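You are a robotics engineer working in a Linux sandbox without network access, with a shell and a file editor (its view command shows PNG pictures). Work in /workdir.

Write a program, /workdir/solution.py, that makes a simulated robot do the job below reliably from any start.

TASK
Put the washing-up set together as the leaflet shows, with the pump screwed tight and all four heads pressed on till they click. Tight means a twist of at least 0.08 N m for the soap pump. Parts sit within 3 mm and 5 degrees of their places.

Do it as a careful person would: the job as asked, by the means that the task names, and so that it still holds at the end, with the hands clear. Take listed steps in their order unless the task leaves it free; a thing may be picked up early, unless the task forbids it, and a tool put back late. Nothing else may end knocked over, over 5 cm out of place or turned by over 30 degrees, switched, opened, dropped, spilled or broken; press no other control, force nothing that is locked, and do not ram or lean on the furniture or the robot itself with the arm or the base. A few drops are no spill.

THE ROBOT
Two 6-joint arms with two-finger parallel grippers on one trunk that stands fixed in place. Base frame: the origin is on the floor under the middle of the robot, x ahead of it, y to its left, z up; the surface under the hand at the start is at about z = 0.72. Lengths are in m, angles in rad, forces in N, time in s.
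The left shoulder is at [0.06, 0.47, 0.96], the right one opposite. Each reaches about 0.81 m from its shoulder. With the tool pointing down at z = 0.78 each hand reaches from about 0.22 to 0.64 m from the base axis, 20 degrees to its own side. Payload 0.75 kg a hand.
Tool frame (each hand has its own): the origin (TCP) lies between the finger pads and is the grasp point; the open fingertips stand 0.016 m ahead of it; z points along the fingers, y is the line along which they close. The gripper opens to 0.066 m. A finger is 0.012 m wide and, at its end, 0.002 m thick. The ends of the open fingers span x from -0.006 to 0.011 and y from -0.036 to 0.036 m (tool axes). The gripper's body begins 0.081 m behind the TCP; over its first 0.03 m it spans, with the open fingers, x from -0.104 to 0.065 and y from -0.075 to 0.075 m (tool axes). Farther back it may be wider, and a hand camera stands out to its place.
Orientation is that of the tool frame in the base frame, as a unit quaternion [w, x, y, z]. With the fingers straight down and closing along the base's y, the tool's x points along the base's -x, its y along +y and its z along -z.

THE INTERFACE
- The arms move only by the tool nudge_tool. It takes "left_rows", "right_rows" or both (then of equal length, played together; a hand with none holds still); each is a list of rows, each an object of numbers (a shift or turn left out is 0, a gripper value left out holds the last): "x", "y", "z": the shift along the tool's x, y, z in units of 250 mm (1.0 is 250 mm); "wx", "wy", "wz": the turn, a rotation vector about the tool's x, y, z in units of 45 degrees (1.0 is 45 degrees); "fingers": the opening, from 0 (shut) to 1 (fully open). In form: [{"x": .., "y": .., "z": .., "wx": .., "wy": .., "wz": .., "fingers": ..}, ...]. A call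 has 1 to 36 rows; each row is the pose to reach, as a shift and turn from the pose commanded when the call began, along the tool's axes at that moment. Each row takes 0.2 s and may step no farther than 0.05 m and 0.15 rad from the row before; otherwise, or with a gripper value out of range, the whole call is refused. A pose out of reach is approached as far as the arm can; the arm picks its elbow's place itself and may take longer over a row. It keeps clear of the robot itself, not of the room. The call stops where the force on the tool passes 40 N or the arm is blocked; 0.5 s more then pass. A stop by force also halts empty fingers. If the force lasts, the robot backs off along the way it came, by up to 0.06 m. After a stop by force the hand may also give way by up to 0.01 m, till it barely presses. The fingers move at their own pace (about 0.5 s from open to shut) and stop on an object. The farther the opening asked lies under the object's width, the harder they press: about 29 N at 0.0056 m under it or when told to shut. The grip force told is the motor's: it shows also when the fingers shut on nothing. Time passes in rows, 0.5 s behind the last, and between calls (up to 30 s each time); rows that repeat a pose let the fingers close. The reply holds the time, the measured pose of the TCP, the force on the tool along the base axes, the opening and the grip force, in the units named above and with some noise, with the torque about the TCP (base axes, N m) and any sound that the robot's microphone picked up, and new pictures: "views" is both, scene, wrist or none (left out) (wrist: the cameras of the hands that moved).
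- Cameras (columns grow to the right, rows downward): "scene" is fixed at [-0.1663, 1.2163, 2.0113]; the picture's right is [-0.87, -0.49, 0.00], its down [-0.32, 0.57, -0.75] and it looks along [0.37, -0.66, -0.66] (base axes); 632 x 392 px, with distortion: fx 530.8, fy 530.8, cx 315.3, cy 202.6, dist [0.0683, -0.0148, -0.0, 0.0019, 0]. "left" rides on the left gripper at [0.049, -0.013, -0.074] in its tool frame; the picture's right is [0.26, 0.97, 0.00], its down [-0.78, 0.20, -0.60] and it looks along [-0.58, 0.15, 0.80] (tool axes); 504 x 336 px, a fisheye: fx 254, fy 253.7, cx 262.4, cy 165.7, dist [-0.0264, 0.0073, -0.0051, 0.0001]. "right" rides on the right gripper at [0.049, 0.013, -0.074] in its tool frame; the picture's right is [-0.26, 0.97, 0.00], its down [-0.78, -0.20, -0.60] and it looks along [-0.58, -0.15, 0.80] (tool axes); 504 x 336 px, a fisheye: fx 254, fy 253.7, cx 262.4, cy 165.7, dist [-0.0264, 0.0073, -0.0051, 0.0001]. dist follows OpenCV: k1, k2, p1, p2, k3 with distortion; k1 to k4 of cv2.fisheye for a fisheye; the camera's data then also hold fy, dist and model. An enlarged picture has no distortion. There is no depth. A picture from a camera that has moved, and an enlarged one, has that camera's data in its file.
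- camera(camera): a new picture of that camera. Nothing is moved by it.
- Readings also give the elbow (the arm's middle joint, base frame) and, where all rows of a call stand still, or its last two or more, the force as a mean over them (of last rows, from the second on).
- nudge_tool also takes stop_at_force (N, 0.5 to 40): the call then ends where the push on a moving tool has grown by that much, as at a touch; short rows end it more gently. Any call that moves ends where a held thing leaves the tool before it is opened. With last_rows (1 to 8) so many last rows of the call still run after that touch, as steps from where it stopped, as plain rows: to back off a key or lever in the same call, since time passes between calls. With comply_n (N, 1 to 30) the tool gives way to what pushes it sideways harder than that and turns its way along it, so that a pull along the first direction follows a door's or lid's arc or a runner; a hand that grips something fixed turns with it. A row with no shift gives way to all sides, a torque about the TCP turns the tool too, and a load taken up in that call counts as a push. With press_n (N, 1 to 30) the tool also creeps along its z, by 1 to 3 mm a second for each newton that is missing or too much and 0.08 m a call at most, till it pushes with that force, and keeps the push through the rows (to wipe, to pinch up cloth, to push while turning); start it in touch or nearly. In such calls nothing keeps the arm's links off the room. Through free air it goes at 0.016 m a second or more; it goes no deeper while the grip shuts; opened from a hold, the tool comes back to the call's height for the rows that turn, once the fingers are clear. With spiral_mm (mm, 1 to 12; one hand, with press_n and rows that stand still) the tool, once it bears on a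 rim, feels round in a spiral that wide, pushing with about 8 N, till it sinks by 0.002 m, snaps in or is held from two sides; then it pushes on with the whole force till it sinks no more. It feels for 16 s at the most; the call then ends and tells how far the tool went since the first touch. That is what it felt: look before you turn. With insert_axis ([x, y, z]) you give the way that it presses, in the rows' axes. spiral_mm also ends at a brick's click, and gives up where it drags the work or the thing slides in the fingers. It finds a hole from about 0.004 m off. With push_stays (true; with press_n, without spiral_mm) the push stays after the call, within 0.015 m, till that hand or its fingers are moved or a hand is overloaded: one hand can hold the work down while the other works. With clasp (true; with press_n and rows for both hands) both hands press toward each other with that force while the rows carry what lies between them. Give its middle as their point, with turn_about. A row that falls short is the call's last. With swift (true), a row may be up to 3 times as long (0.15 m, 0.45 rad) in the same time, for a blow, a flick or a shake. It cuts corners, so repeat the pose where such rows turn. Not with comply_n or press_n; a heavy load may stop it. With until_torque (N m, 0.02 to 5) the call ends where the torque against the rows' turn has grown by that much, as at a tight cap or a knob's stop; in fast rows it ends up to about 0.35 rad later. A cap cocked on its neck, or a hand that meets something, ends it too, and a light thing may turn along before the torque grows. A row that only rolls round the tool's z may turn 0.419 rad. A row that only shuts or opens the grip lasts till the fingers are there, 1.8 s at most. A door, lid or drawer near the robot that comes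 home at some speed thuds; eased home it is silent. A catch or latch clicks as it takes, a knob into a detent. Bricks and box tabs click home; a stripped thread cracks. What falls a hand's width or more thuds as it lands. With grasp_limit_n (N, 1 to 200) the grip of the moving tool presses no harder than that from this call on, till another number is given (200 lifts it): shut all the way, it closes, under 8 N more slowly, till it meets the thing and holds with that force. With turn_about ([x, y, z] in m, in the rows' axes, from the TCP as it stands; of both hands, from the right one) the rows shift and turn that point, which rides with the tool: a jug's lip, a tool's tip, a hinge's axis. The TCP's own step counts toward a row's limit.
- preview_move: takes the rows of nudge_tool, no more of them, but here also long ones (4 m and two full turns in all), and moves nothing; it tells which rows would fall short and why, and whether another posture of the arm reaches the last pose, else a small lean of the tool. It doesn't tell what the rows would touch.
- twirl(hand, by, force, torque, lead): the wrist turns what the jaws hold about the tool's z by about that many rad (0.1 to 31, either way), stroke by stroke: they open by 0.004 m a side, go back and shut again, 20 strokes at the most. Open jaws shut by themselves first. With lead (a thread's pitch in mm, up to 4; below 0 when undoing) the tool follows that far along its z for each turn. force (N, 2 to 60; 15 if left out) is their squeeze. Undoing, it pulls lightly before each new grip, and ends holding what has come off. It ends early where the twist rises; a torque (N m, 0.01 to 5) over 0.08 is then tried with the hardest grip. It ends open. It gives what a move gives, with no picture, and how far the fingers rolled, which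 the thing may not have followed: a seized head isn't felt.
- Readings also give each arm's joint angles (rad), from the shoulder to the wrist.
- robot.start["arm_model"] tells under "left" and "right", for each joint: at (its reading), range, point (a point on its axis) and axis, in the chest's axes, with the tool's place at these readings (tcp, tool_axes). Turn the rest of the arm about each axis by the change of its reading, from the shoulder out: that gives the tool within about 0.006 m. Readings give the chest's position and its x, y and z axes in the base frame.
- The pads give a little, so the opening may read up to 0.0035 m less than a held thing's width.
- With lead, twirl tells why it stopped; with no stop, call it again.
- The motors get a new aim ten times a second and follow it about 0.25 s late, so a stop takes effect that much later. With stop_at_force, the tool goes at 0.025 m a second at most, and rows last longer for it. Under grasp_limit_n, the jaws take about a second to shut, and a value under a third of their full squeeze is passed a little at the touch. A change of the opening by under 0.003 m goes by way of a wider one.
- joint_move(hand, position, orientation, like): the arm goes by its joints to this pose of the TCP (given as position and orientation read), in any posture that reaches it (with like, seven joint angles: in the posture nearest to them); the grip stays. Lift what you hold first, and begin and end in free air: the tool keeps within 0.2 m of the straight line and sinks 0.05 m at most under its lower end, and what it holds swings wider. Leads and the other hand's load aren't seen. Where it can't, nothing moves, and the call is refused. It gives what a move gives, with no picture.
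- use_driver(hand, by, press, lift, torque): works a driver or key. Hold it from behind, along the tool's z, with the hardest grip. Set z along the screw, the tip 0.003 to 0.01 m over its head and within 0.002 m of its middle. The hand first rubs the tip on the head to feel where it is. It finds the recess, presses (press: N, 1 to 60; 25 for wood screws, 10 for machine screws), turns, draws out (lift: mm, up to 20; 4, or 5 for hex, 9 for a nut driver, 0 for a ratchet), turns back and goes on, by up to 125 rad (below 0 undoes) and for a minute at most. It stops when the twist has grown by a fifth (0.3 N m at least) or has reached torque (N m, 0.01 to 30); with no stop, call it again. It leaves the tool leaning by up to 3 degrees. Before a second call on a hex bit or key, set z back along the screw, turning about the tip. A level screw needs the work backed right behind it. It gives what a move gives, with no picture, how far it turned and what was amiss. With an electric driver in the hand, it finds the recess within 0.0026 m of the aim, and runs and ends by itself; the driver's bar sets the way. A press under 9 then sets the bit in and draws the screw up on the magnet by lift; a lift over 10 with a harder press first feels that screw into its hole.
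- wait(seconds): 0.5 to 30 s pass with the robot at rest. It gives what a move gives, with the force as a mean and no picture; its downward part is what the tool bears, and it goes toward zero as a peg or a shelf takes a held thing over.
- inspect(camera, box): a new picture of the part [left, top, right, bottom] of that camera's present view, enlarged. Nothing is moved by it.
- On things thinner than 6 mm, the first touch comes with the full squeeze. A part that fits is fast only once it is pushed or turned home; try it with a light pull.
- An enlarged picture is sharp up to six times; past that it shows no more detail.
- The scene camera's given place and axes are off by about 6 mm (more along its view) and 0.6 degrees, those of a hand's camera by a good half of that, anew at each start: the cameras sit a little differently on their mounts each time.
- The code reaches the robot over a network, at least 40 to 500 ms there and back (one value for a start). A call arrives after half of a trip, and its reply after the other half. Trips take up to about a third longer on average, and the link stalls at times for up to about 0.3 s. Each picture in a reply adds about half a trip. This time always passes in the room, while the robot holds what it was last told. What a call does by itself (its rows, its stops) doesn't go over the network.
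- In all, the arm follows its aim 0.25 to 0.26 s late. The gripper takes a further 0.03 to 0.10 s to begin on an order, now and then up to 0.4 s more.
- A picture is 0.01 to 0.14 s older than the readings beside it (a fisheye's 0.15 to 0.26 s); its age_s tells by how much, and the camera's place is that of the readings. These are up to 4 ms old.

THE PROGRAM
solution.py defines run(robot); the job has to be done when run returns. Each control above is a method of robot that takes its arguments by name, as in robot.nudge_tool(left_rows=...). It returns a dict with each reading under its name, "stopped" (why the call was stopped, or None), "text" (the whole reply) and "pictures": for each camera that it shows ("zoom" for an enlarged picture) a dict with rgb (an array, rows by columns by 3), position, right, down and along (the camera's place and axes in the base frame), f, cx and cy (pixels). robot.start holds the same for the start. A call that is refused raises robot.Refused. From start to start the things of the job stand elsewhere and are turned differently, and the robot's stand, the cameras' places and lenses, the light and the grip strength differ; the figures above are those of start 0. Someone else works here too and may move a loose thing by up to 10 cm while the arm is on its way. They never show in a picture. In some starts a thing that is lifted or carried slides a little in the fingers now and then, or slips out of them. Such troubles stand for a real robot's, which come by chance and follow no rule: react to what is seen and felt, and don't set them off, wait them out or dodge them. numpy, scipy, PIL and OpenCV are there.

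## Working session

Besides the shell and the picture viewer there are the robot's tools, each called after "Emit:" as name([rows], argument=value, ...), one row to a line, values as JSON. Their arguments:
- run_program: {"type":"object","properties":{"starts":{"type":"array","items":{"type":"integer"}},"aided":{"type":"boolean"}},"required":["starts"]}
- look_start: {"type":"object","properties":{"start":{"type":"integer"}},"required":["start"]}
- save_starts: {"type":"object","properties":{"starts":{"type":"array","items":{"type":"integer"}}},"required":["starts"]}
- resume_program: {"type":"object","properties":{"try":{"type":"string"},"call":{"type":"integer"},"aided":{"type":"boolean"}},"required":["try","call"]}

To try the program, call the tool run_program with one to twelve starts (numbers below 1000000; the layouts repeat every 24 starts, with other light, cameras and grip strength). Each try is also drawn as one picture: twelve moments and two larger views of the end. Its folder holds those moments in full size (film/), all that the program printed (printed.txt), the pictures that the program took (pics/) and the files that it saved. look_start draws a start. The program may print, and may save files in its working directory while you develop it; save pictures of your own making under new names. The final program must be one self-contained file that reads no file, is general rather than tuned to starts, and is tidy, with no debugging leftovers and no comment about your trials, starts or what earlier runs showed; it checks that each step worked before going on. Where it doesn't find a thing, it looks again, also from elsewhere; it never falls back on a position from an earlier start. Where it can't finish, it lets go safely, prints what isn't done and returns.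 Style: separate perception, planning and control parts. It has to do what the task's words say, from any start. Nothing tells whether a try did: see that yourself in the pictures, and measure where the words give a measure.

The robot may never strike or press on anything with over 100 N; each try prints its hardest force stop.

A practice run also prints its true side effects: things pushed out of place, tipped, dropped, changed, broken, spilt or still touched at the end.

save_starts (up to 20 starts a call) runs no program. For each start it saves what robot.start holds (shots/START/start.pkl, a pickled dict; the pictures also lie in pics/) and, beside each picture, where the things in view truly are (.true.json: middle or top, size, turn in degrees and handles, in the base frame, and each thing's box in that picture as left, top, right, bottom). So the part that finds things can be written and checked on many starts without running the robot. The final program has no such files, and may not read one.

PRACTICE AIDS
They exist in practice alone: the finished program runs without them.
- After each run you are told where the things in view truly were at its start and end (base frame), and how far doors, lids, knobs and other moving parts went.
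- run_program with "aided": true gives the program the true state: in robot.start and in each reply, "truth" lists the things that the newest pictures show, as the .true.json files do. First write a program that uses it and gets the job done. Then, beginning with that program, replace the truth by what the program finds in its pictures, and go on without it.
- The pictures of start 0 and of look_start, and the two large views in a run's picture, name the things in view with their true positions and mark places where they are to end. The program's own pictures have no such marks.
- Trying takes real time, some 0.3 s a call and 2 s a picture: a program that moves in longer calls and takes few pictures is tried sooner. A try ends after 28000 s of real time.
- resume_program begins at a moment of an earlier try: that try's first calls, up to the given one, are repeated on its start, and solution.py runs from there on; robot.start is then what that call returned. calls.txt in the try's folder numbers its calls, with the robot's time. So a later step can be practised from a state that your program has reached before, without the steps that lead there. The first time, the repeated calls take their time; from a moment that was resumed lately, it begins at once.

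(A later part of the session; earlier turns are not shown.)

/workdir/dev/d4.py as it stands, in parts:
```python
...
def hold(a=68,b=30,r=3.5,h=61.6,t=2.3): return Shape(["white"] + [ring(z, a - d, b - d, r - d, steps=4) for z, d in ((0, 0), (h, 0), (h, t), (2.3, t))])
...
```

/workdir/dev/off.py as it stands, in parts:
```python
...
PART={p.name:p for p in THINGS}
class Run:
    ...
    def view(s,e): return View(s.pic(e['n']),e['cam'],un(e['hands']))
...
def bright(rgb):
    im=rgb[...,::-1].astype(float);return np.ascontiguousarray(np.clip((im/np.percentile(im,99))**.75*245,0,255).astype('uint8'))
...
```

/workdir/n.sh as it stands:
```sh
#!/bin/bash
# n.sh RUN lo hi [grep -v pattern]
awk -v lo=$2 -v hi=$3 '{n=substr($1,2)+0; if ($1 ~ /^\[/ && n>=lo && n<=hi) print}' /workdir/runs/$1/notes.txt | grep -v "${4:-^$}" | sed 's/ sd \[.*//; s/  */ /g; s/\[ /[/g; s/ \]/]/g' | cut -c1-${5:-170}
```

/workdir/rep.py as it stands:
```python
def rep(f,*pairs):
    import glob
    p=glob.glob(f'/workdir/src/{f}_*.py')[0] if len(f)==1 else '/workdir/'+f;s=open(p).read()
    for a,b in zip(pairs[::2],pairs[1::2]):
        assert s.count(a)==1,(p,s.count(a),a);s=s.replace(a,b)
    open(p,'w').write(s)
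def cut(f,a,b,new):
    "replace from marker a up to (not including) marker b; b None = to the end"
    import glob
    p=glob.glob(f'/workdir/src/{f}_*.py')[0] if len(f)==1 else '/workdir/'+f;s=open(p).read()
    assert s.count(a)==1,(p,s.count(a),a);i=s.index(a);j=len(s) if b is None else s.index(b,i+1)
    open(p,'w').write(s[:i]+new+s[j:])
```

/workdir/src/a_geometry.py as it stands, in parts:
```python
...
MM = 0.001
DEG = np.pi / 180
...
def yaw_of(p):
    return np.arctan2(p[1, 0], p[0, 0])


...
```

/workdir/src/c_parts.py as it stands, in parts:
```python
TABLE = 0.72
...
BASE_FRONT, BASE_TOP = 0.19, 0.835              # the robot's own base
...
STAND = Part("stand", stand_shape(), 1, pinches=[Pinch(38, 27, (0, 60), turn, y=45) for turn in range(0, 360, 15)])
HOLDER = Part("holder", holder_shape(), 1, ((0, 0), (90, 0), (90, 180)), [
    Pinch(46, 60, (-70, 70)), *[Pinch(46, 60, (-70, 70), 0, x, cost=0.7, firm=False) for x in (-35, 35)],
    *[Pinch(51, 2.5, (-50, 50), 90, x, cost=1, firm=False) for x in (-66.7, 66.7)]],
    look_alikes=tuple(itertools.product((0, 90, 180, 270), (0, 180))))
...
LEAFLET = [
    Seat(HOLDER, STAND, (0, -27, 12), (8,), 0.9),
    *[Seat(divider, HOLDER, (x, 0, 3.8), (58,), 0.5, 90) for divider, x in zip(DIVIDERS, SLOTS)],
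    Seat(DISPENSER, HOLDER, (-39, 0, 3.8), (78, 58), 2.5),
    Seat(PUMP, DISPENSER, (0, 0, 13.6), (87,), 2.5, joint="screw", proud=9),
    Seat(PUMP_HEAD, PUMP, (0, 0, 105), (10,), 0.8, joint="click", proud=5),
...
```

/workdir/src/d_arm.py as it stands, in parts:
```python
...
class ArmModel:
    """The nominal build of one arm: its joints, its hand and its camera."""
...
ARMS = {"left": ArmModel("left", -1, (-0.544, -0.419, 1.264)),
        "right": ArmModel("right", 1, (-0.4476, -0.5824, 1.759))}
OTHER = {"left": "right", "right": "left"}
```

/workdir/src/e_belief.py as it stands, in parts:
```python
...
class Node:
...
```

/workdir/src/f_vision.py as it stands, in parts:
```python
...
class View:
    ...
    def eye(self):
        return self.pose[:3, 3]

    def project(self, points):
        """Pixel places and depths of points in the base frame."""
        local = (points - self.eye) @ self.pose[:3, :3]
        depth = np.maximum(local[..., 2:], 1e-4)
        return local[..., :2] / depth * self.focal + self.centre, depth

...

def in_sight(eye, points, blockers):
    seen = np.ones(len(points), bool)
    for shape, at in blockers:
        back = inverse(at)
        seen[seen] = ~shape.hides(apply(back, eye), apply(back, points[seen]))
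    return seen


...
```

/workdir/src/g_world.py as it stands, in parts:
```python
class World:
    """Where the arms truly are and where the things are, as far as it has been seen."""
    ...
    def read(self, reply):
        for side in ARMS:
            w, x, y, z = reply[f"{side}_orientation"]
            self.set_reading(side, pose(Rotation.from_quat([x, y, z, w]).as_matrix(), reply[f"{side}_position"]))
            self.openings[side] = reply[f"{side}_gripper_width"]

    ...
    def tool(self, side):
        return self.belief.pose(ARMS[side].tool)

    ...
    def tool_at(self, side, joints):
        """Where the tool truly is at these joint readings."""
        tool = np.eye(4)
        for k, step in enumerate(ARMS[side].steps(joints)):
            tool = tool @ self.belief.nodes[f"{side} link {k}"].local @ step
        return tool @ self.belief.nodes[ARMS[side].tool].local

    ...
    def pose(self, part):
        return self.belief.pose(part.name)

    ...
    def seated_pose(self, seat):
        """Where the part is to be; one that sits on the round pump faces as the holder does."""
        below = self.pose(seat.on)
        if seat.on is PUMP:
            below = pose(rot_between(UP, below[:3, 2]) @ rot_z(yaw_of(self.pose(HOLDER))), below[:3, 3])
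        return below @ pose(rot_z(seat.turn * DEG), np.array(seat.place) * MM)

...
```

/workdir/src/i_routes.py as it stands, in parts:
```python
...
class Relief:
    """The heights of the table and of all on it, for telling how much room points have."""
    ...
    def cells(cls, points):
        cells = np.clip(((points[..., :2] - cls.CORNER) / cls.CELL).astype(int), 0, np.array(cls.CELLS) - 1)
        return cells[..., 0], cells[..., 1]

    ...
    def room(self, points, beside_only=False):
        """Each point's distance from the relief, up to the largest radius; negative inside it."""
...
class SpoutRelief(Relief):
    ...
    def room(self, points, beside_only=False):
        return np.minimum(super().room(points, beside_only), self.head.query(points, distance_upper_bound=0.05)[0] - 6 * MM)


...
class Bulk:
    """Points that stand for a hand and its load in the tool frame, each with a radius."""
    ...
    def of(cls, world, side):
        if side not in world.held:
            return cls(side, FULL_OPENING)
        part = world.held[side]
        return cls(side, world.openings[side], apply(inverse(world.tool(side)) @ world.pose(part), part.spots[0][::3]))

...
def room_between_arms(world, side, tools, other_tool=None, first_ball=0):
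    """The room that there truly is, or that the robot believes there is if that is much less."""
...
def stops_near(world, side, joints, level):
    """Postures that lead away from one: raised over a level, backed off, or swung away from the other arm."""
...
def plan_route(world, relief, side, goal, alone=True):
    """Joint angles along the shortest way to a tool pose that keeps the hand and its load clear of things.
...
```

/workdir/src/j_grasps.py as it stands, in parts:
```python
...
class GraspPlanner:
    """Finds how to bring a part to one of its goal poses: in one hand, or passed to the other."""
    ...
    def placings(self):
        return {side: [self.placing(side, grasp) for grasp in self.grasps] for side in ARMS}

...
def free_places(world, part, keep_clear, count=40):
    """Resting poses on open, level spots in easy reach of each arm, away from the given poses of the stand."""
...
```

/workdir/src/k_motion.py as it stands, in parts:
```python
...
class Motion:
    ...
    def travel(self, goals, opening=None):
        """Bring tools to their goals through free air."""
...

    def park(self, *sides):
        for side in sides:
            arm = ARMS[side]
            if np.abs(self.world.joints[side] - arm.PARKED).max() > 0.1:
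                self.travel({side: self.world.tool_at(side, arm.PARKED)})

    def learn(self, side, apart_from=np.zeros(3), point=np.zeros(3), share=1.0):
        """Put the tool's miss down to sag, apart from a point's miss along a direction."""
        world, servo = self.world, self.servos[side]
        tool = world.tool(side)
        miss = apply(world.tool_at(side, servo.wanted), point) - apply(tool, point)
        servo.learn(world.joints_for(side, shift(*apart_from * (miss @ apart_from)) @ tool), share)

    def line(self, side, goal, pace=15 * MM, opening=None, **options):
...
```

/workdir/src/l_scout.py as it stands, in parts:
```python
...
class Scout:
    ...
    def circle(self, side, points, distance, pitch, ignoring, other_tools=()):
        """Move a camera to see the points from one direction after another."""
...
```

View /workdir/tmp/a.png

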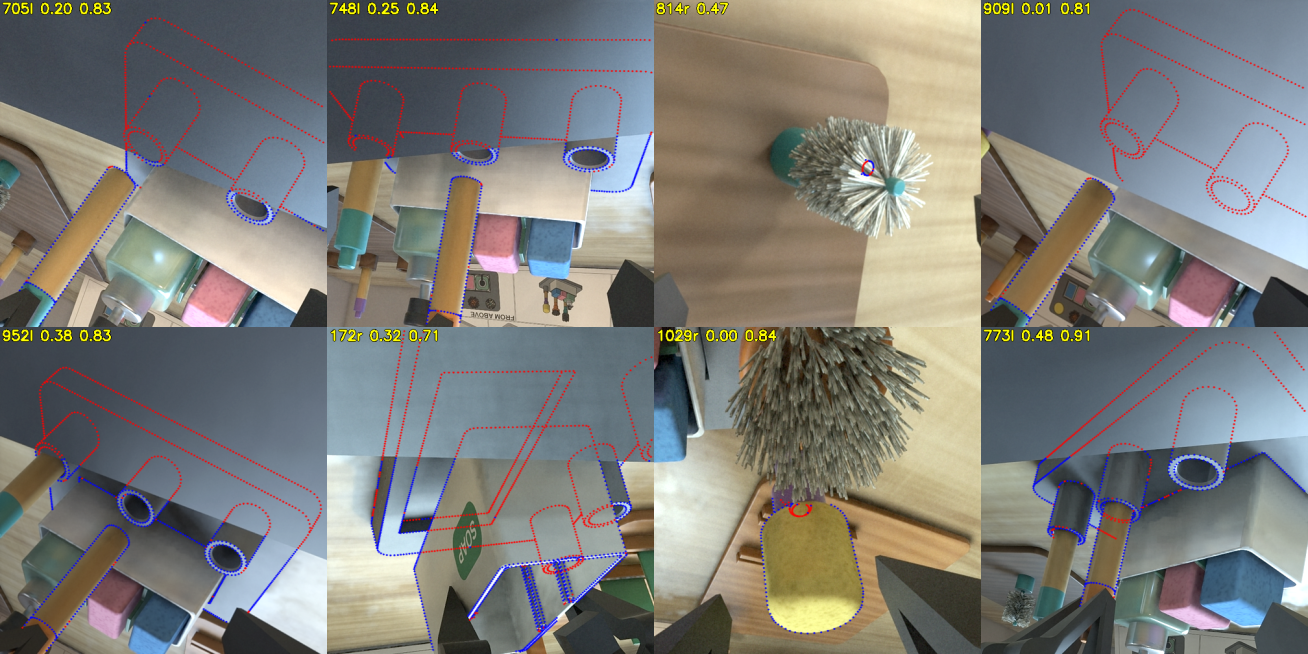

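```bash
cd /workdir && ./n.sh 032_start2 808 830 "line" 200; cat src/b_shape.py | sed -n 1,128p | grep -n "def \|class " ; cat src/d_arm.py | sed -n 1,83p
```

```text
[808] see r stand q 0.74 sur 2.91 d [0.01 0.17 0.41 0.01 -0.04 0.15]
[808] see r purple handle q 0.84 sur 1.64 d [-0.48 0.32 0.4 -0.02 0.04 0.26]
[808] FITTED purple handle [-0.1 -0.4 0.3] [0.1 0. -0.]
[808] STATE teal head cpu 155 real 1386
[808] ROUTE left 46 0.06
[814] FIND teal head 2 0.33 [446 -340 729] tilt 0 yaw -0 true-err [-5. -14. -0.] tilt 0 yaw -17.0
[814] see r teal head q 0.47 sur 0.04 d [-0.04 0.03 -0.28 -0.02 -0. -0.01]
[822] FIND teal head 4 0.68 [452 -326 729] tilt 0 yaw -0 true-err [1. 0. -0.] tilt 0 yaw -17.0
[826] FIND teal head 2 0.58 [452 -326 729] tilt 0 yaw -0 true-err [1. -0. -0.] tilt 0 yaw -17.0
[826] see r teal head q 0.73 sur 0.08 d [0.02 -0.04 0.35 -0.17 -0.28 0.02]
[826] PLAN teal head exact 0.0 r p[0 0 38] a0 t0
[828] see r teal head q 0.66 sur 3.54 d [0.64 0.47 0.35 0.08 0.08 0.03]
[829] lower to 44.0 h 42.14 lat [1.21 -0.81 0.]
5:def ring(z, half_x, half_y=None, radius=None, centre=(0, 0), steps=8):
17:def frame(z, x0, x1, y0, y1):
22:def turned(*profile, centre=(0, 0)):
27:def block(colour, x0, x1, y0, y1, z0, z1):
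31:class Shape:
39:    def __init__(self, *pieces, spacing=2 * MM):
55:    def _skin(piece, quads, colours, edges):
78:    def _sample_edges(self, edges, spacing):
94:    def edges_facing(self, eye):
99:    def hides(self, eye, points, slack=0.4 * MM):
117:    def scatter(self, count):
127:    def spots(self):


FULL_OPENING = 66 * MM
PINCH_POINT = np.array([3.0, 0, 12]) * MM      # where the fingertips bear on a part, in the tool frame
FINGER_SECTIONS = (                            # z, x from, x to, inner y, outer y
    (-68, -17, 19, 7, 24), (-54, -22, 24, 6.3, 24.5), (-44, -22, 28, 5.4, 24.5), (-33, -18.5, 19, 4.4, 22.5),
    (-22, -14.75, 15.95, 3.4, 18.1), (16, -1.75, 8.3, 0, 1.35))


def finger_rings(sign, gap=0):
    return [frame(z, x0, x1, *sorted((sign * (inner + gap / 2), sign * (outer + gap / 2))))
            for z, x0, x1, inner, outer in FINGER_SECTIONS]


FINGERS = {sign: Shape(["finger"] + finger_rings(sign)) for sign in (-1, 1)}
OPEN_FINGERTIPS = Shape(*[["cut", rings[-2], "finger", rings[-1]]
                          for rings in (finger_rings(sign, FULL_OPENING / MM) for sign in (-1, 1))], spacing=1 * MM)


class ArmModel:
    """The nominal build of one arm: its joints, its hand and its camera."""

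    UPPER_ARM = np.array([0.06, 0.0, 0.3])
    FOREARM = 0.3
    HAND = 0.1997
    LOW = np.array([-2.0, -0.33, 0.38, -2.7, 0.2, -2.95])
    HIGH = np.array([2.4, 1.2, 3.0, 2.7, 2.15, 2.95])
    STIFFNESS = np.array([200, 260, 230, 100, 90, 30])      # N m per rad
    PARKED = np.array([0.2, -0.15, 1.6, 0.0, 1.5, 0.0])

    def __init__(self, side, sign, camera_turn):
        self.side, self.sign = side, sign
        self.shoulder = np.array([0.06, -0.47 * sign, 0.96])
        self.mount = pose(rot(camera_turn), np.array([48.6, 12.85 * sign, -74.0]) * MM)
        self.tool, self.camera = f"{side} tool", f"{side} camera"
        self.body = Shape(block("hand", -14, 20, -75, 75, -92, -68), block("hand", -32, 32, -30, 30, -215, -92),
                          block("hand", 20, 66, 13 * sign - 11, 13 * sign + 11, -96, -76),
                          block("hand", -105, -32, -24, 24, -135, -80))
        self.body_points = self.body.scatter(170)[0]

    def steps(self, joints):
        """Each link's pose in the link before it, and the tool's in the last link."""
        q, s = np.moveaxis(np.asarray(joints), -1, 0), self.sign
        return [pose(rot_z(s * q[0])), pose(rot_y(q[1])) @ shift(*self.UPPER_ARM),
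                pose(rot_y(q[2])) @ shift(z=self.FOREARM), pose(rot_z(s * q[3])), pose(rot_y(q[4])),
                pose(rot_z(s * q[5])) @ shift(z=self.HAND)]

    def forward(self, joints):
        tool = shift(*self.shoulder)
        for step in self.steps(joints):
            tool = tool @ step
        return tool

    def jacobian(self, joints, point=np.zeros(3)):
        """How a point that rides with the tool moves with each joint."""
        tools = self.forward(joints + 1e-5 * np.eye(7, 6)) @ shift(*point)
        return (tools[:6, :3, 3] - tools[6, :3, 3]).T / 1e-5

    def solve(self, tool):
        """Joint angles for tool poses; a pose too far away gives a straight elbow."""
        wrist = tool[..., :3, 3] - self.HAND * tool[..., :3, 2] - self.shoulder
        upper, crook = norm(self.UPPER_ARM), np.arctan2(self.UPPER_ARM[0], self.UPPER_ARM[2])
        heading = np.arctan2(wrist[..., 1], wrist[..., 0])
        cosine = (np.sum(wrist ** 2, axis=-1) - upper ** 2 - self.FOREARM ** 2) / (2 * upper * self.FOREARM)
        bend = np.arccos(np.clip(cosine, -1, 1))
        lean = (np.arctan2(norm(wrist[..., :2], axis=-1), wrist[..., 2])
                - np.arctan2(self.FOREARM * np.sin(bend), upper + self.FOREARM * np.cos(bend)))
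        m = np.swapaxes(rot_z(heading) @ rot_y(lean + bend), -1, -2) @ tool[..., :3, :3]
        return np.stack([self.sign * heading, lean - crook, bend + crook,
                         self.sign * np.arctan2(m[..., 1, 2], m[..., 0, 2]), np.arccos(np.clip(m[..., 2, 2], -1, 1)),
                         self.sign * np.arctan2(m[..., 2, 1], -m[..., 2, 0])], axis=-1)

    def ease(self, joints):
        """How far the nearest joint stays from its limit; negative out of reach."""
        return np.minimum(joints - self.LOW, self.HIGH - joints).min(axis=-1)

    def hand_shapes(self, tool, opening):
        return [(FINGERS[s], tool @ shift(y=s * opening / 2)) for s in (-1, 1)] + [(self.body, tool)]


ARMS = {"left": ArmModel("left", -1, (-0.544, -0.419, 1.264)),
        "right": ArmModel("right", 1, (-0.4476, -0.5824, 1.759))}
OTHER = {"left": "right", "right": "left"}
```

```bash
cd /workdir && sed -n 27,128p src/b_shape.py; cat > dev/g3.py <<'E'
exec(open('/workdir/dev/off.py').read())
ims=[]
for a in "032_start2:705,748 032_start4:909,952 032_start6:172,902 032_start0:773,778".split():
    rn,ns=a.split(':');R=Run(rn)
    for n in ns.split(','):
        e=[e for e in R.fits if e['n']==int(n)][-1];v=R.view(e);v.pose=e['cam2'];im=bright(v.rgb)
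        for (x,z),col in (((.19,.835),(0,0,255)),((.18,.83),(0,255,0)),((.17,.83),(255,0,0))):
            P=np.c_[np.full(200,x),np.linspace(-.3,.3,200),np.full(200,z)];px,d=v.project(P)
            for p in px[d[:,0]>.01]:
                if abs(p).max()<2000: cv2.circle(im,tuple(p.round().astype(int)),1,col,-1)
        print(rn,n,v.eye);ims.append(cv2.resize(im,(330,330),interpolation=cv2.INTER_AREA))
cv2.imwrite('/workdir/tmp/a.png',np.vstack([np.hstack(ims[k:k+4]) for k in (0,4)]))
E
python dev/g3.py
```

```text
def block(colour, x0, x1, y0, y1, z0, z1):
    return [colour, frame(z0, x0, x1, y0, y1), frame(z1, x0, x1, y0, y1)]


class Shape:
    """A surface skinned over rings, with the edges that a camera can see on it.

    Each piece is a list of rings, with colour names between them, closed at both ends.
    """

    CREASE = np.cos(40 * DEG)

    def __init__(self, *pieces, spacing=2 * MM):
        quads, colours, edges = [], [], []
        for piece in pieces:
            self._skin(piece, quads, colours, edges)
        self.quads, self.colours = np.array(quads), np.array(colours)
        cross = np.cross(self.quads[:, 2] - self.quads[:, 0], self.quads[:, 3] - self.quads[:, 1])
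        self.normals, self.areas = unit(cross), norm(cross, axis=1) / 2
        self._sample_edges(edges, spacing)
        real = self.areas > 1e-10
        self.quads, self.colours = self.quads[real], self.colours[real]
        self.normals, self.areas = self.normals[real], self.areas[real]
        self.corners = np.unique(self.quads.reshape(-1, 3).round(6), axis=0)
        self.middle = (self.corners.min(axis=0) + self.corners.max(axis=0)) / 2
        self.radius = norm(self.corners - self.middle, axis=1).max()

    @staticmethod
    def _skin(piece, quads, colours, edges):
        rings, bands = [], []
        for item in piece:
            if isinstance(item, str):
                colour = item
            else:
                rings.append(item)
                bands.append(colour)
        rings = np.array(rings)
        rings = rings[:, norm(rings - np.roll(rings, -1, axis=1), axis=2).max(axis=0) > 1e-5]
        ends = np.broadcast_to(rings[[0, -1]].mean(axis=1, keepdims=True), (2,) + rings.shape[1:])
        rings = np.concatenate([ends[:1], rings, ends[1:]])
        count = rings.shape[1]
        for level, band in enumerate(bands + [colour]):
            low, high = rings[level], rings[level + 1]
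            for k in range(count):
                here, after = len(quads), (k + 1) % count
                quads.append((low[k], low[after], high[after], high[k]))
                colours.append(band)
                edges.append((low[after], high[after], here, here - k + after))
                if level:
                    edges.append((low[k], low[after], here, here - count))

    def _sample_edges(self, edges, spacing):
        start, end, one, other = map(np.array, zip(*edges))
        length = norm(end - start, axis=1)
        bend = np.sum(self.normals[one] * self.normals[other], axis=1)
        marked = (bend < self.CREASE) | (self.colours[one] != self.colours[other])
        keep = np.flatnonzero((length > 5e-5) & (marked | (np.abs(bend) < 0.9999)))
        counts = np.maximum(1, np.round(length[keep] / spacing + 0.01)).astype(int)
        index = np.repeat(keep, counts)
        along = np.concatenate([(np.arange(n) + 0.5) / n for n in counts])[:, None]
        self.edge_points = start[index] * (1 - along) + end[index] * along
        self.edge_steps = (end - start)[index] / np.repeat(counts, counts)[:, None]
        self.edge_normals = np.stack([self.normals[one[index]], self.normals[other[index]]])
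        self.edge_colours = np.stack([self.colours[one[index]], self.colours[other[index]]])
        self.edge_marked = marked[index]
        self.edge_sharp = ~np.isin(self.edge_colours, ("bristle", "cut")).any(axis=0)

    def edges_facing(self, eye):
        """Indices of the edge points on outlines and creases as seen from eye."""
        front = np.sum(self.edge_normals * (eye - self.edge_points), axis=2) > 0
        return np.flatnonzero((front[0] != front[1]) | (self.edge_marked & front[0]))

    def hides(self, eye, points, slack=0.4 * MM):
        """Which of the points lie behind this surface as seen from eye."""
        hidden = np.zeros(len(points), bool)
        rays = points - eye
        near = norm(np.cross(unit(rays), self.middle - eye), axis=1) < self.radius
        if not near.any():
            return hidden
        height = np.sum(self.normals * (eye - self.quads[:, 0]), axis=1)
        front = height > 0
        quads = (self.quads[front] - eye).astype(np.float32)
        rays = rays[near].astype(np.float32)
        inside = rays @ self.normals[front].T.astype(np.float32) < -(height[front] + slack)
        for k in range(4):
            side = np.cross(quads[:, k], quads[:, (k + 1) % 4] - quads[:, k])
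            inside &= rays @ side.T <= 0
        hidden[near] = inside.any(axis=1)
        return hidden

    def scatter(self, count):
        """Points spread over the surface, with their normals and colours."""
        share = (np.arange(count) + 0.5) / count * self.areas.sum()
        index = np.searchsorted(np.cumsum(self.areas), share)
        s, t = ((np.arange(count)[:, None] * [0.7548776662, 0.5698402910]) % 1).T[..., None]
        q = self.quads[index]
        points = (q[:, 0] * (1 - s) + q[:, 1] * s) * (1 - t) + (q[:, 3] * (1 - s) + q[:, 2] * s) * t
        return points, self.normals[index], self.colours[index]

    @cached_property
    def spots(self):
        return self.scatter(400)
032_start2 705 [0.05 0.06 0.91]
032_start2 748 [0.07 0.11 0.9 ]
032_start4 909 [0.04 0.11 0.91]
032_start4 952 [0.07 0.15 0.94]
032_start6 172 [ 0.06 -0.15  0.91]
032_start6 902 [0.11 0.03 0.94]
032_start0 773 [0.1  0.14 0.9 ]
032_start0 778 [0.1  0.14 0.9 ]
```

View /workdir/tmp/a.png

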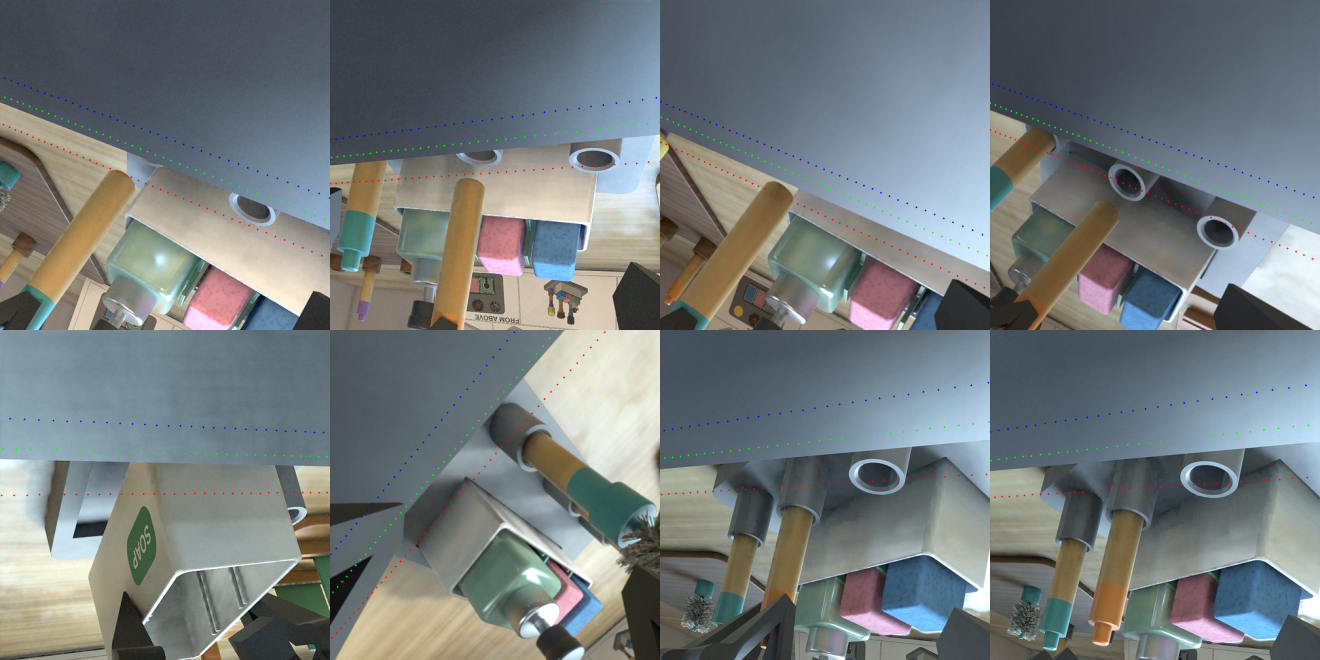

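```bash
cd /workdir && python - <<'E'
from rep import *
rep('f','''def in_sight(eye, points, blockers):
    seen = np.ones(len(points), bool)
''','''def in_sight(eye, points, blockers):
    """Which points are hidden neither by the robot's own base nor by a blocker."""
    rays = points - eye
    seen = (eye[0] > BASE_FRONT) | ((BASE_FRONT - eye[0]) * rays[:, 2] > (BASE_TOP - eye[2]) * rays[:, 0])
''')
E
cat >> dev/off.py <<'E'
def state(run,tag,k=0):
    R=run if isinstance(run,Run) else Run(run);st=[e[2] for e in R.L if e[0]=='state' and e[1]==tag][k]
    start=copy.deepcopy(R.calls[0][2]);last=[e for e in R.L if e[0]=='call' and e[1]<=st['n'] and 'left_position' in e[4]][-1][4]
    start.update({k:v for k,v in last.items() if k!='pictures'});w=World(start)
    w.belief.nodes={k:Node(**v) for k,v in st['nodes'].items()};w.belief.covariance=st['cov']
    w.known={PART[k] for k in st['known']};w.held={s:PART[k] for s,k in st['held'].items()};w.joints=st['joints'];w.st=st
    return w
E
./n.sh 032_start8 790 830 "line\|see" 200; cat > dev/g4.py <<'E'
exec(open('/workdir/dev/off.py').read())
w=state('032_start8','end')
print(w.held,w.joints,[ (s,w.tool(s)[:3,3],w.tool(s)[:3,2]) for s in ARMS])
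rel=Relief(w)
for s,a in ARMS.items():
    print(s,Bulk.of(w,s).room(rel,w.tool(s)),room_between_arms(w,s,w.tool(s)),plan_route(w,rel,s,w.tool_at(s,a.PARKED)) is not None)
E
python dev/g4.py
```

```text
[792] lower to 93.0 h 90.33 lat [1.73 -0.87 -0.01]
[796] lower to 84.0 h 84.1 lat [-0.51 -1.19 -0.]
[797] lower to 83.0 h 82.42 lat [-0.62 -0.72 0.]
[799] lower to 74.0 h 74.88 lat [-0.41 -0.44 0.]
[801] lower to 63.0 h 63.88 lat [-0.48 -0.42 0.]
[804] lower to 54.0 h 54.18 lat [0.58 0.14 -0.]
[808] lower to 8.0 h 6.76 lat [-0.51 0.07 0.]
[811] lower to 4.0 h 3.4 lat [-0.13 -0.71 -0.]
[813] grip left 54.0 -> 53.9 0.1
[816] FITTED pink block [0.9 -0.2 0.1] [-0.1 0.1 0.1]
[816] ROUTE right None 0.29
[816] TROUBLE an arm has no free way to where it should go
[816] ROUTE right None 0.23
[816] TROUBLE an arm has no free way to where it should go
[816] ROUTE right None 0.26
[816] TROUBLE an arm has no free way to where it should go
[816] ROUTE right None 0.29
[816] TROUBLE an arm has no free way to where it should go
[816] ROUTE right None 0.28
[816] TROUBLE an arm has no free way to where it should go
[816] STATE end cpu 165 real 1280
[817] ROUTE right 46 0.02
{} {'left': array([ 1.17,  0.77,  1.05, -0.04,  1.32, -0.39]), 'right': array([ 1.67, -0.09,  2.6 , -1.85,  0.65, -2.78])} [('left', array([ 0.28, -0.03,  0.86]), array([ 0.01,  0.01, -1.  ])), ('right', array([ 0.15, -0.12,  0.92]), array([ 0.54,  0.68, -0.49]))]
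left 0.0232253335416317 0.05253775612774322 True
right 0.033999999999999996 0.05253775612774321 False
```

```bash
cd /workdir && cat >> dev/g4.py <<'E'
s='right';b=Bulk.of(w,s);q=w.joints[s]
for st in stops_near(w,s,q,w.tool_at(s,ARMS[s].PARKED)[2,3])+[q]:
    out=[]
    for a,c in ((q,st),(st,ARMS[s].PARKED)):
        way=w.tool_at(s,np.linspace(a,c,40));out+=[b.room(rel,way).min()/MM,room_between_arms(w,s,way).min()/MM]
    print(st,np.array(out).round())
E
python dev/g4.py | tail -22
```

```text
{} {'left': array([ 1.17,  0.77,  1.05, -0.04,  1.32, -0.39]), 'right': array([ 1.67, -0.09,  2.6 , -1.85,  0.65, -2.78])} [('left', array([ 0.28, -0.03,  0.86]), array([ 0.01,  0.01, -1.  ])), ('right', array([ 0.15, -0.12,  0.92]), array([ 0.54,  0.68, -0.49]))]
left 0.0232253335416317 0.05253775612774322 True
right 0.033999999999999996 0.05253775612774321 False
[ 1.52 -0.09  2.6  -1.85  0.65 -2.78] [ 34.  11.  34. -32.]
[ 1.32 -0.09  2.6  -1.85  0.65 -2.78] [34. -8. 34. -7.]
[ 1.07 -0.09  2.6  -1.85  0.65 -2.78] [34. -8. 34. 36.]
[ 1.67 -0.09  2.6  -1.85  0.65 -2.78] [ 34.  53.  34. -38.]
```

```bash
cd /workdir && python - <<'E'
from rep import *
rep('k','''    def park(self, *sides):
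        for side in sides:
            arm = ARMS[side]
            if np.abs(self.world.joints[side] - arm.PARKED).max() > 0.1:
                self.travel({side: self.world.tool_at(side, arm.PARKED)})
''','''    def park(self, *sides):
        """Take arms out of the way; the other arm goes first if it is in theirs."""
        for side in sides:
            try:
                self._park(side)
            except NoWay:
                self._park(OTHER[side])
                self._park(side)

    def _park(self, side):
        if np.abs(self.world.joints[side] - ArmModel.PARKED).max() > 0.1:
            self.travel({side: self.world.tool_at(side, ArmModel.PARKED)})
''')
E
./n.sh 032_start13 60 300 "line\|see\|lower\|grip" 200 | head -50; cat > dev/g4.py <<'E'
exec(open('/workdir/dev/off.py').read())
R=Run('032_start13')
for tag,k in (('stand',0),('holder',0),('stand',2)):
    w=state(R,tag,k)
    print(tag,w.pose(STAND)[:3,3],yaw_of(w.pose(STAND))/DEG,'holder',w.pose(HOLDER)[:3,3],w.pose(HOLDER)[:3,2],yaw_of(w.pose(HOLDER))/DEG)
    P=GraspPlanner(w,HOLDER,w.seated_pose(LEAFLET[0]),LEAFLET[0].hover)
    for s in ARMS: print(s,[(round(p.cost,1),round(np.arctan2(-p.grasp.hold[0,2],-p.grasp.hold[2,2])/DEG)) for p in P.placings[s] if p.cost<np.inf])
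E
python dev/g4.py
```

```text
[65] FIND walnut board 0.48 [557 -300 719] tilt 0 yaw 0
[65] FIND beech board 0.42 [552 300 719] tilt 0 yaw 0
[65] FIND dispenser 22 0.6 [495 396 729] tilt 0 yaw 30 true-err [0. 5. 1.] tilt 0 yaw 118.0
[65] FIND blue block 22 0.84 [419 101 720] tilt 0 yaw 71 true-err [3. 3. 1.] tilt 0 yaw -110.0
[65] FIND pink block 22 0.78 [620 367 730] tilt 0 yaw 137 true-err [1. 6. 1.] tilt 0 yaw -43.0
[65] FIND divider 1 22 0.6 [446 229 728] tilt 2 yaw 90 true-err [2. 4. -1.] tilt 4 yaw -90.0
[65] FIND divider 2 22 0.52 [508 229 729] tilt 5 yaw 91 true-err [3. 5. 0.] tilt 4 yaw -90.0
[65] FIND holder 22 0.55 [697 378 729] tilt 13 yaw -91 true-err [0. 7. 2.] tilt 14 yaw -91.0
[65] FIND teal handle 22 0.63 [653 -379 729] tilt 0 yaw 2 true-err [8. 6. 0.] tilt 0 yaw -90.0
[65] FIND purple handle 22 0.67 [652 -299 729] tilt 0 yaw -2 true-err [7. 6. 1.] tilt 0 yaw -90.0
[65] FIND purple head 22 0.79 [389 -128 721] tilt 0 yaw -1 true-err [5. 4. 1.] tilt 0 yaw -172.0
[65] FIND orange handle 22 0.68 [651 -219 729] tilt 0 yaw -1 true-err [6. 6. 1.] tilt 0 yaw -90.0
[65] FIND teal head 22 0.65 [363 -357 738] tilt 90 yaw -86 true-err [8. 2. -0.] tilt 90 yaw 94.0
[65] FIND orange head 22 0.82 [514 -335 729] tilt 0 yaw 1 true-err [8. 5. 0.] tilt 0 yaw -27.0
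[65] FIND pump head 22 0.54 [602 246 729] tilt 0 yaw 52 true-err [2. 6. -0.] tilt 0 yaw 51.0
[65] FIND pump 22 0.57 [408 132 736] tilt 90 yaw -85 true-err [4. 1. 1.] tilt 90 yaw -84.0
[65] STATE stand cpu 51 real 248
[69] FIND stand 2 0.72 [551 14 720] tilt 0 yaw 93 true-err [4. 4. 1.] tilt 0 yaw 93.0
[73] FIND blue block 2 0.82 [419 101 720] tilt 0 yaw 71 true-err [3. 3. 0.] tilt 0 yaw -110.0
[73] PLAN blue block aside 0.0 l p[0 0 72] a0 t0
[94] CAUGHT to -40.0 h -1.11 lat [-2.16 -0.31 0.]
[100] FIND pump 2 0.48 [408 132 735] tilt 90 yaw -84 true-err [4. 1. 0.] tilt 90 yaw -84.0
[100] PLAN pump aside 0.3 l p[0 0 85] a100 t11
[112] ROUTE left 23 1.77
[121] CAUGHT to -40.0 h -0.02 lat [-2.27 0.26 0.]
[147] FIND stand 2 0.58 [303 45 720] tilt 0 yaw 101 true-err [4. 3. 1.] tilt 0 yaw 101.0
[147] STATE holder cpu 69 real 391
[151] FIND holder 2 0.53 [698 376 727] tilt 14 yaw -91 true-err [2. 5. 0.] tilt 14 yaw -92.0
[151] PLAN holder exact none
[151] PLAN holder aside 1.5 l p[-67 0 51] a40 t26
[174] CAUGHT to -40.0 h 1.55 lat [-1.88 2.04 0.]
[180] FIND holder 2 0.56 [548 74 720] tilt 0 yaw -150 true-err [4. 3. -0.] tilt 0 yaw -150.0
[180] PLAN holder exact 5.6 r p[35 0 46] a70 t70
[180] PLAN holder aside 1.1 l p[67 0 51] a20 t20
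[195] TEXT nudge_tool stopped in row 1 (left hand): the held thing left the tool; the commanded pose is now the measured one ['stopped in row 1 (left hand): the held thing left the tool; the commanded
[195] TROUBLE a move ended early: stopped in row 1 (left hand): the held thing left the tool; the commanded pose is now the measured one
[198] STATE stand cpu 85 real 461
[202] FIND stand 2 0.64 [303 44 720] tilt 0 yaw 102 true-err [4. 2. 0.] tilt 0 yaw 101.0
[210] FIND holder 4 0.57 [522 42 721] tilt 1 yaw -158 true-err [4. 3. 1.] tilt 0 yaw -158.0
[214] FIND holder 2 0.54 [522 42 720] tilt 0 yaw -158 true-err [4. 3. -0.] tilt 0 yaw -158.0
[214] PLAN holder exact 4.6 l p[35 0 46] a40 t40
[214] PLAN holder aside 1.1 l p[67 0 51] a20 t20
[236] CAUGHT to -40.0 h 0.45 lat [-2.08 1.64 0.]
[242] FIND holder 2 0.52 [522 50 721] tilt 0 yaw -150 true-err [4. 4. 0.] tilt 0 yaw -151.0
[242] PLAN holder exact none
[242] PLAN holder aside 1.1 r p[0 0 46] a40 t39
[265] CAUGHT to -40.0 h 0.22 lat [-1.38 -0.77 0.]
[272] FIND holder 2 0.56 [521 52 720] tilt 0 yaw -120 true-err [4. 4. 0.] tilt 0 yaw -120.0
[272] PLAN holder exact none
[272] PLAN holder aside 1.0 r p[0 0 46] a40 t40
stand [0.55 0.01 0.72] 93.20435082182269 holder [0.7  0.38 0.73] [ 0.23 -0.    0.97] -90.70327461428927
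left []
right []
holder [0.3  0.04 0.72] 101.5263170399781 holder [0.7  0.38 0.73] [ 0.23 -0.    0.97] -90.70327461428927
left [(np.float64(1.2), -20), (np.float64(0.5), -20), (np.float64(0.8), -10), (np.float64(0.1), -10), (np.float64(0.6), 0), (np.float64(0.1), 0), (np.float64(0.4), 10), (np.float64(0.1), 10), (np.float64(0.5), 20), (np.float64(0.3), 20), (np.float64(1.5), 30), (np.float64(1.3), 30), (np.float64(1.9), 40), (np.float64(2.1), 40), (np.float64(1.4), 50), (np.float64(1.7), 50), (np.float64(3.5), 60), (np.float64(2.5), 60)]
right [(np.float64(1.9), -60), (np.float64(1.3), -50), (np.float64(0.9), -40), (np.float64(1.3), -40), (np.float64(0.5), -30), (np.float64(0.6), -30), (np.float64(0.3), -20), (np.float64(0.4), -20), (np.float64(0.2), -10), (np.float64(0.4), -10), (np.float64(1.0), 0), (np.float64(1.0), 0)]
stand [0.3  0.04 0.72] 101.50303815667947 holder [0.52 0.05 0.72] [-0.01 -0.01  1.  ] -120.28970729176743
left [(np.float64(1.2), -20), (np.float64(0.5), -20), (np.float64(0.8), -10), (np.float64(0.1), -10), (np.float64(0.5), 0), (np.float64(0.1), 0), (np.float64(0.4), 10), (np.float64(0.1), 10), (np.float64(0.5), 20), (np.float64(0.2), 20), (np.float64(1.5), 30), (np.float64(1.3), 30), (np.float64(1.9), 40), (np.float64(2.1), 40), (np.float64(1.4), 50), (np.float64(1.7), 50), (np.float64(3.5), 60), (np.float64(2.5), 60)]
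right [(np.float64(1.9), -60), (np.float64(1.3), -50), (np.float64(0.8), -40), (np.float64(1.2), -40), (np.float64(0.5), -30), (np.float64(0.6), -30), (np.float64(0.3), -20), (np.float64(0.4), -20), (np.float64(0.2), -10), (np.float64(0.4), -10), (np.float64(1.0), 0), (np.float64(0.9), 0)]
```

```bash
cd /workdir && grep -n "_park" src/k_motion.py | head -3; cat > dev/g4.py <<'E'
exec(open('/workdir/dev/off.py').read())
R=Run('032_start13')
w=state(R,'holder',0)
P=free_places(w,HOLDER,[w.pose(STAND)])
print(len(P),np.unique(P[:,:2,3].round(2),axis=0))
rel=Relief(w);im=cv2.applyColorMap(np.clip((rel.layers[...,0]-TABLE)*2500+20,0,255).astype('uint8'),cv2.COLORMAP_TURBO)
for p in P: 
    i,j=rel.cells(p[:3,3]);cv2.circle(im,(int(j),int(i)),2,(255,255,255),-1)
cv2.imwrite('tmp/a.png',im[::-1,::-1])
E
python dev/g4.py
```

```text
126:                self._park(side)
128:                self._park(OTHER[side])
129:                self._park(side)
80 [[ 0.32 -0.23]
 [ 0.32  0.3 ]
 [ 0.34  0.3 ]
 [ 0.34  0.33]
 [ 0.35  0.3 ]
 [ 0.35  0.32]
 [ 0.37  0.3 ]
 [ 0.37  0.37]
 [ 0.37  0.38]
 [ 0.45 -0.5 ]
 [ 0.45 -0.47]
 [ 0.47 -0.5 ]
 [ 0.47 -0.48]
 [ 0.47 -0.47]
 [ 0.49 -0.53]
 [ 0.49 -0.5 ]
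 [ 0.49 -0.48]
 [ 0.49  0.  ]
 [ 0.49  0.03]
 [ 0.49  0.05]
 [ 0.5  -0.52]
 [ 0.5  -0.5 ]
 [ 0.5  -0.47]
 [ 0.5   0.02]
 [ 0.5   0.05]
 [ 0.52 -0.53]
 [ 0.52 -0.52]
 [ 0.52 -0.5 ]
 [ 0.52 -0.48]
 [ 0.52 -0.47]
 [ 0.52 -0.23]
 [ 0.52  0.05]
 [ 0.52  0.07]
 [ 0.52  0.08]
 [ 0.54 -0.53]
 [ 0.54 -0.5 ]
 [ 0.54 -0.48]
 [ 0.54  0.07]
 [ 0.54  0.1 ]
 [ 0.55 -0.5 ]
 [ 0.55 -0.47]
 [ 0.55  0.08]
 [ 0.55  0.1 ]
 [ 0.57 -0.5 ]
 [ 0.57 -0.48]
 [ 0.57 -0.47]
 [ 0.59 -0.5 ]
 [ 0.59 -0.48]]
```

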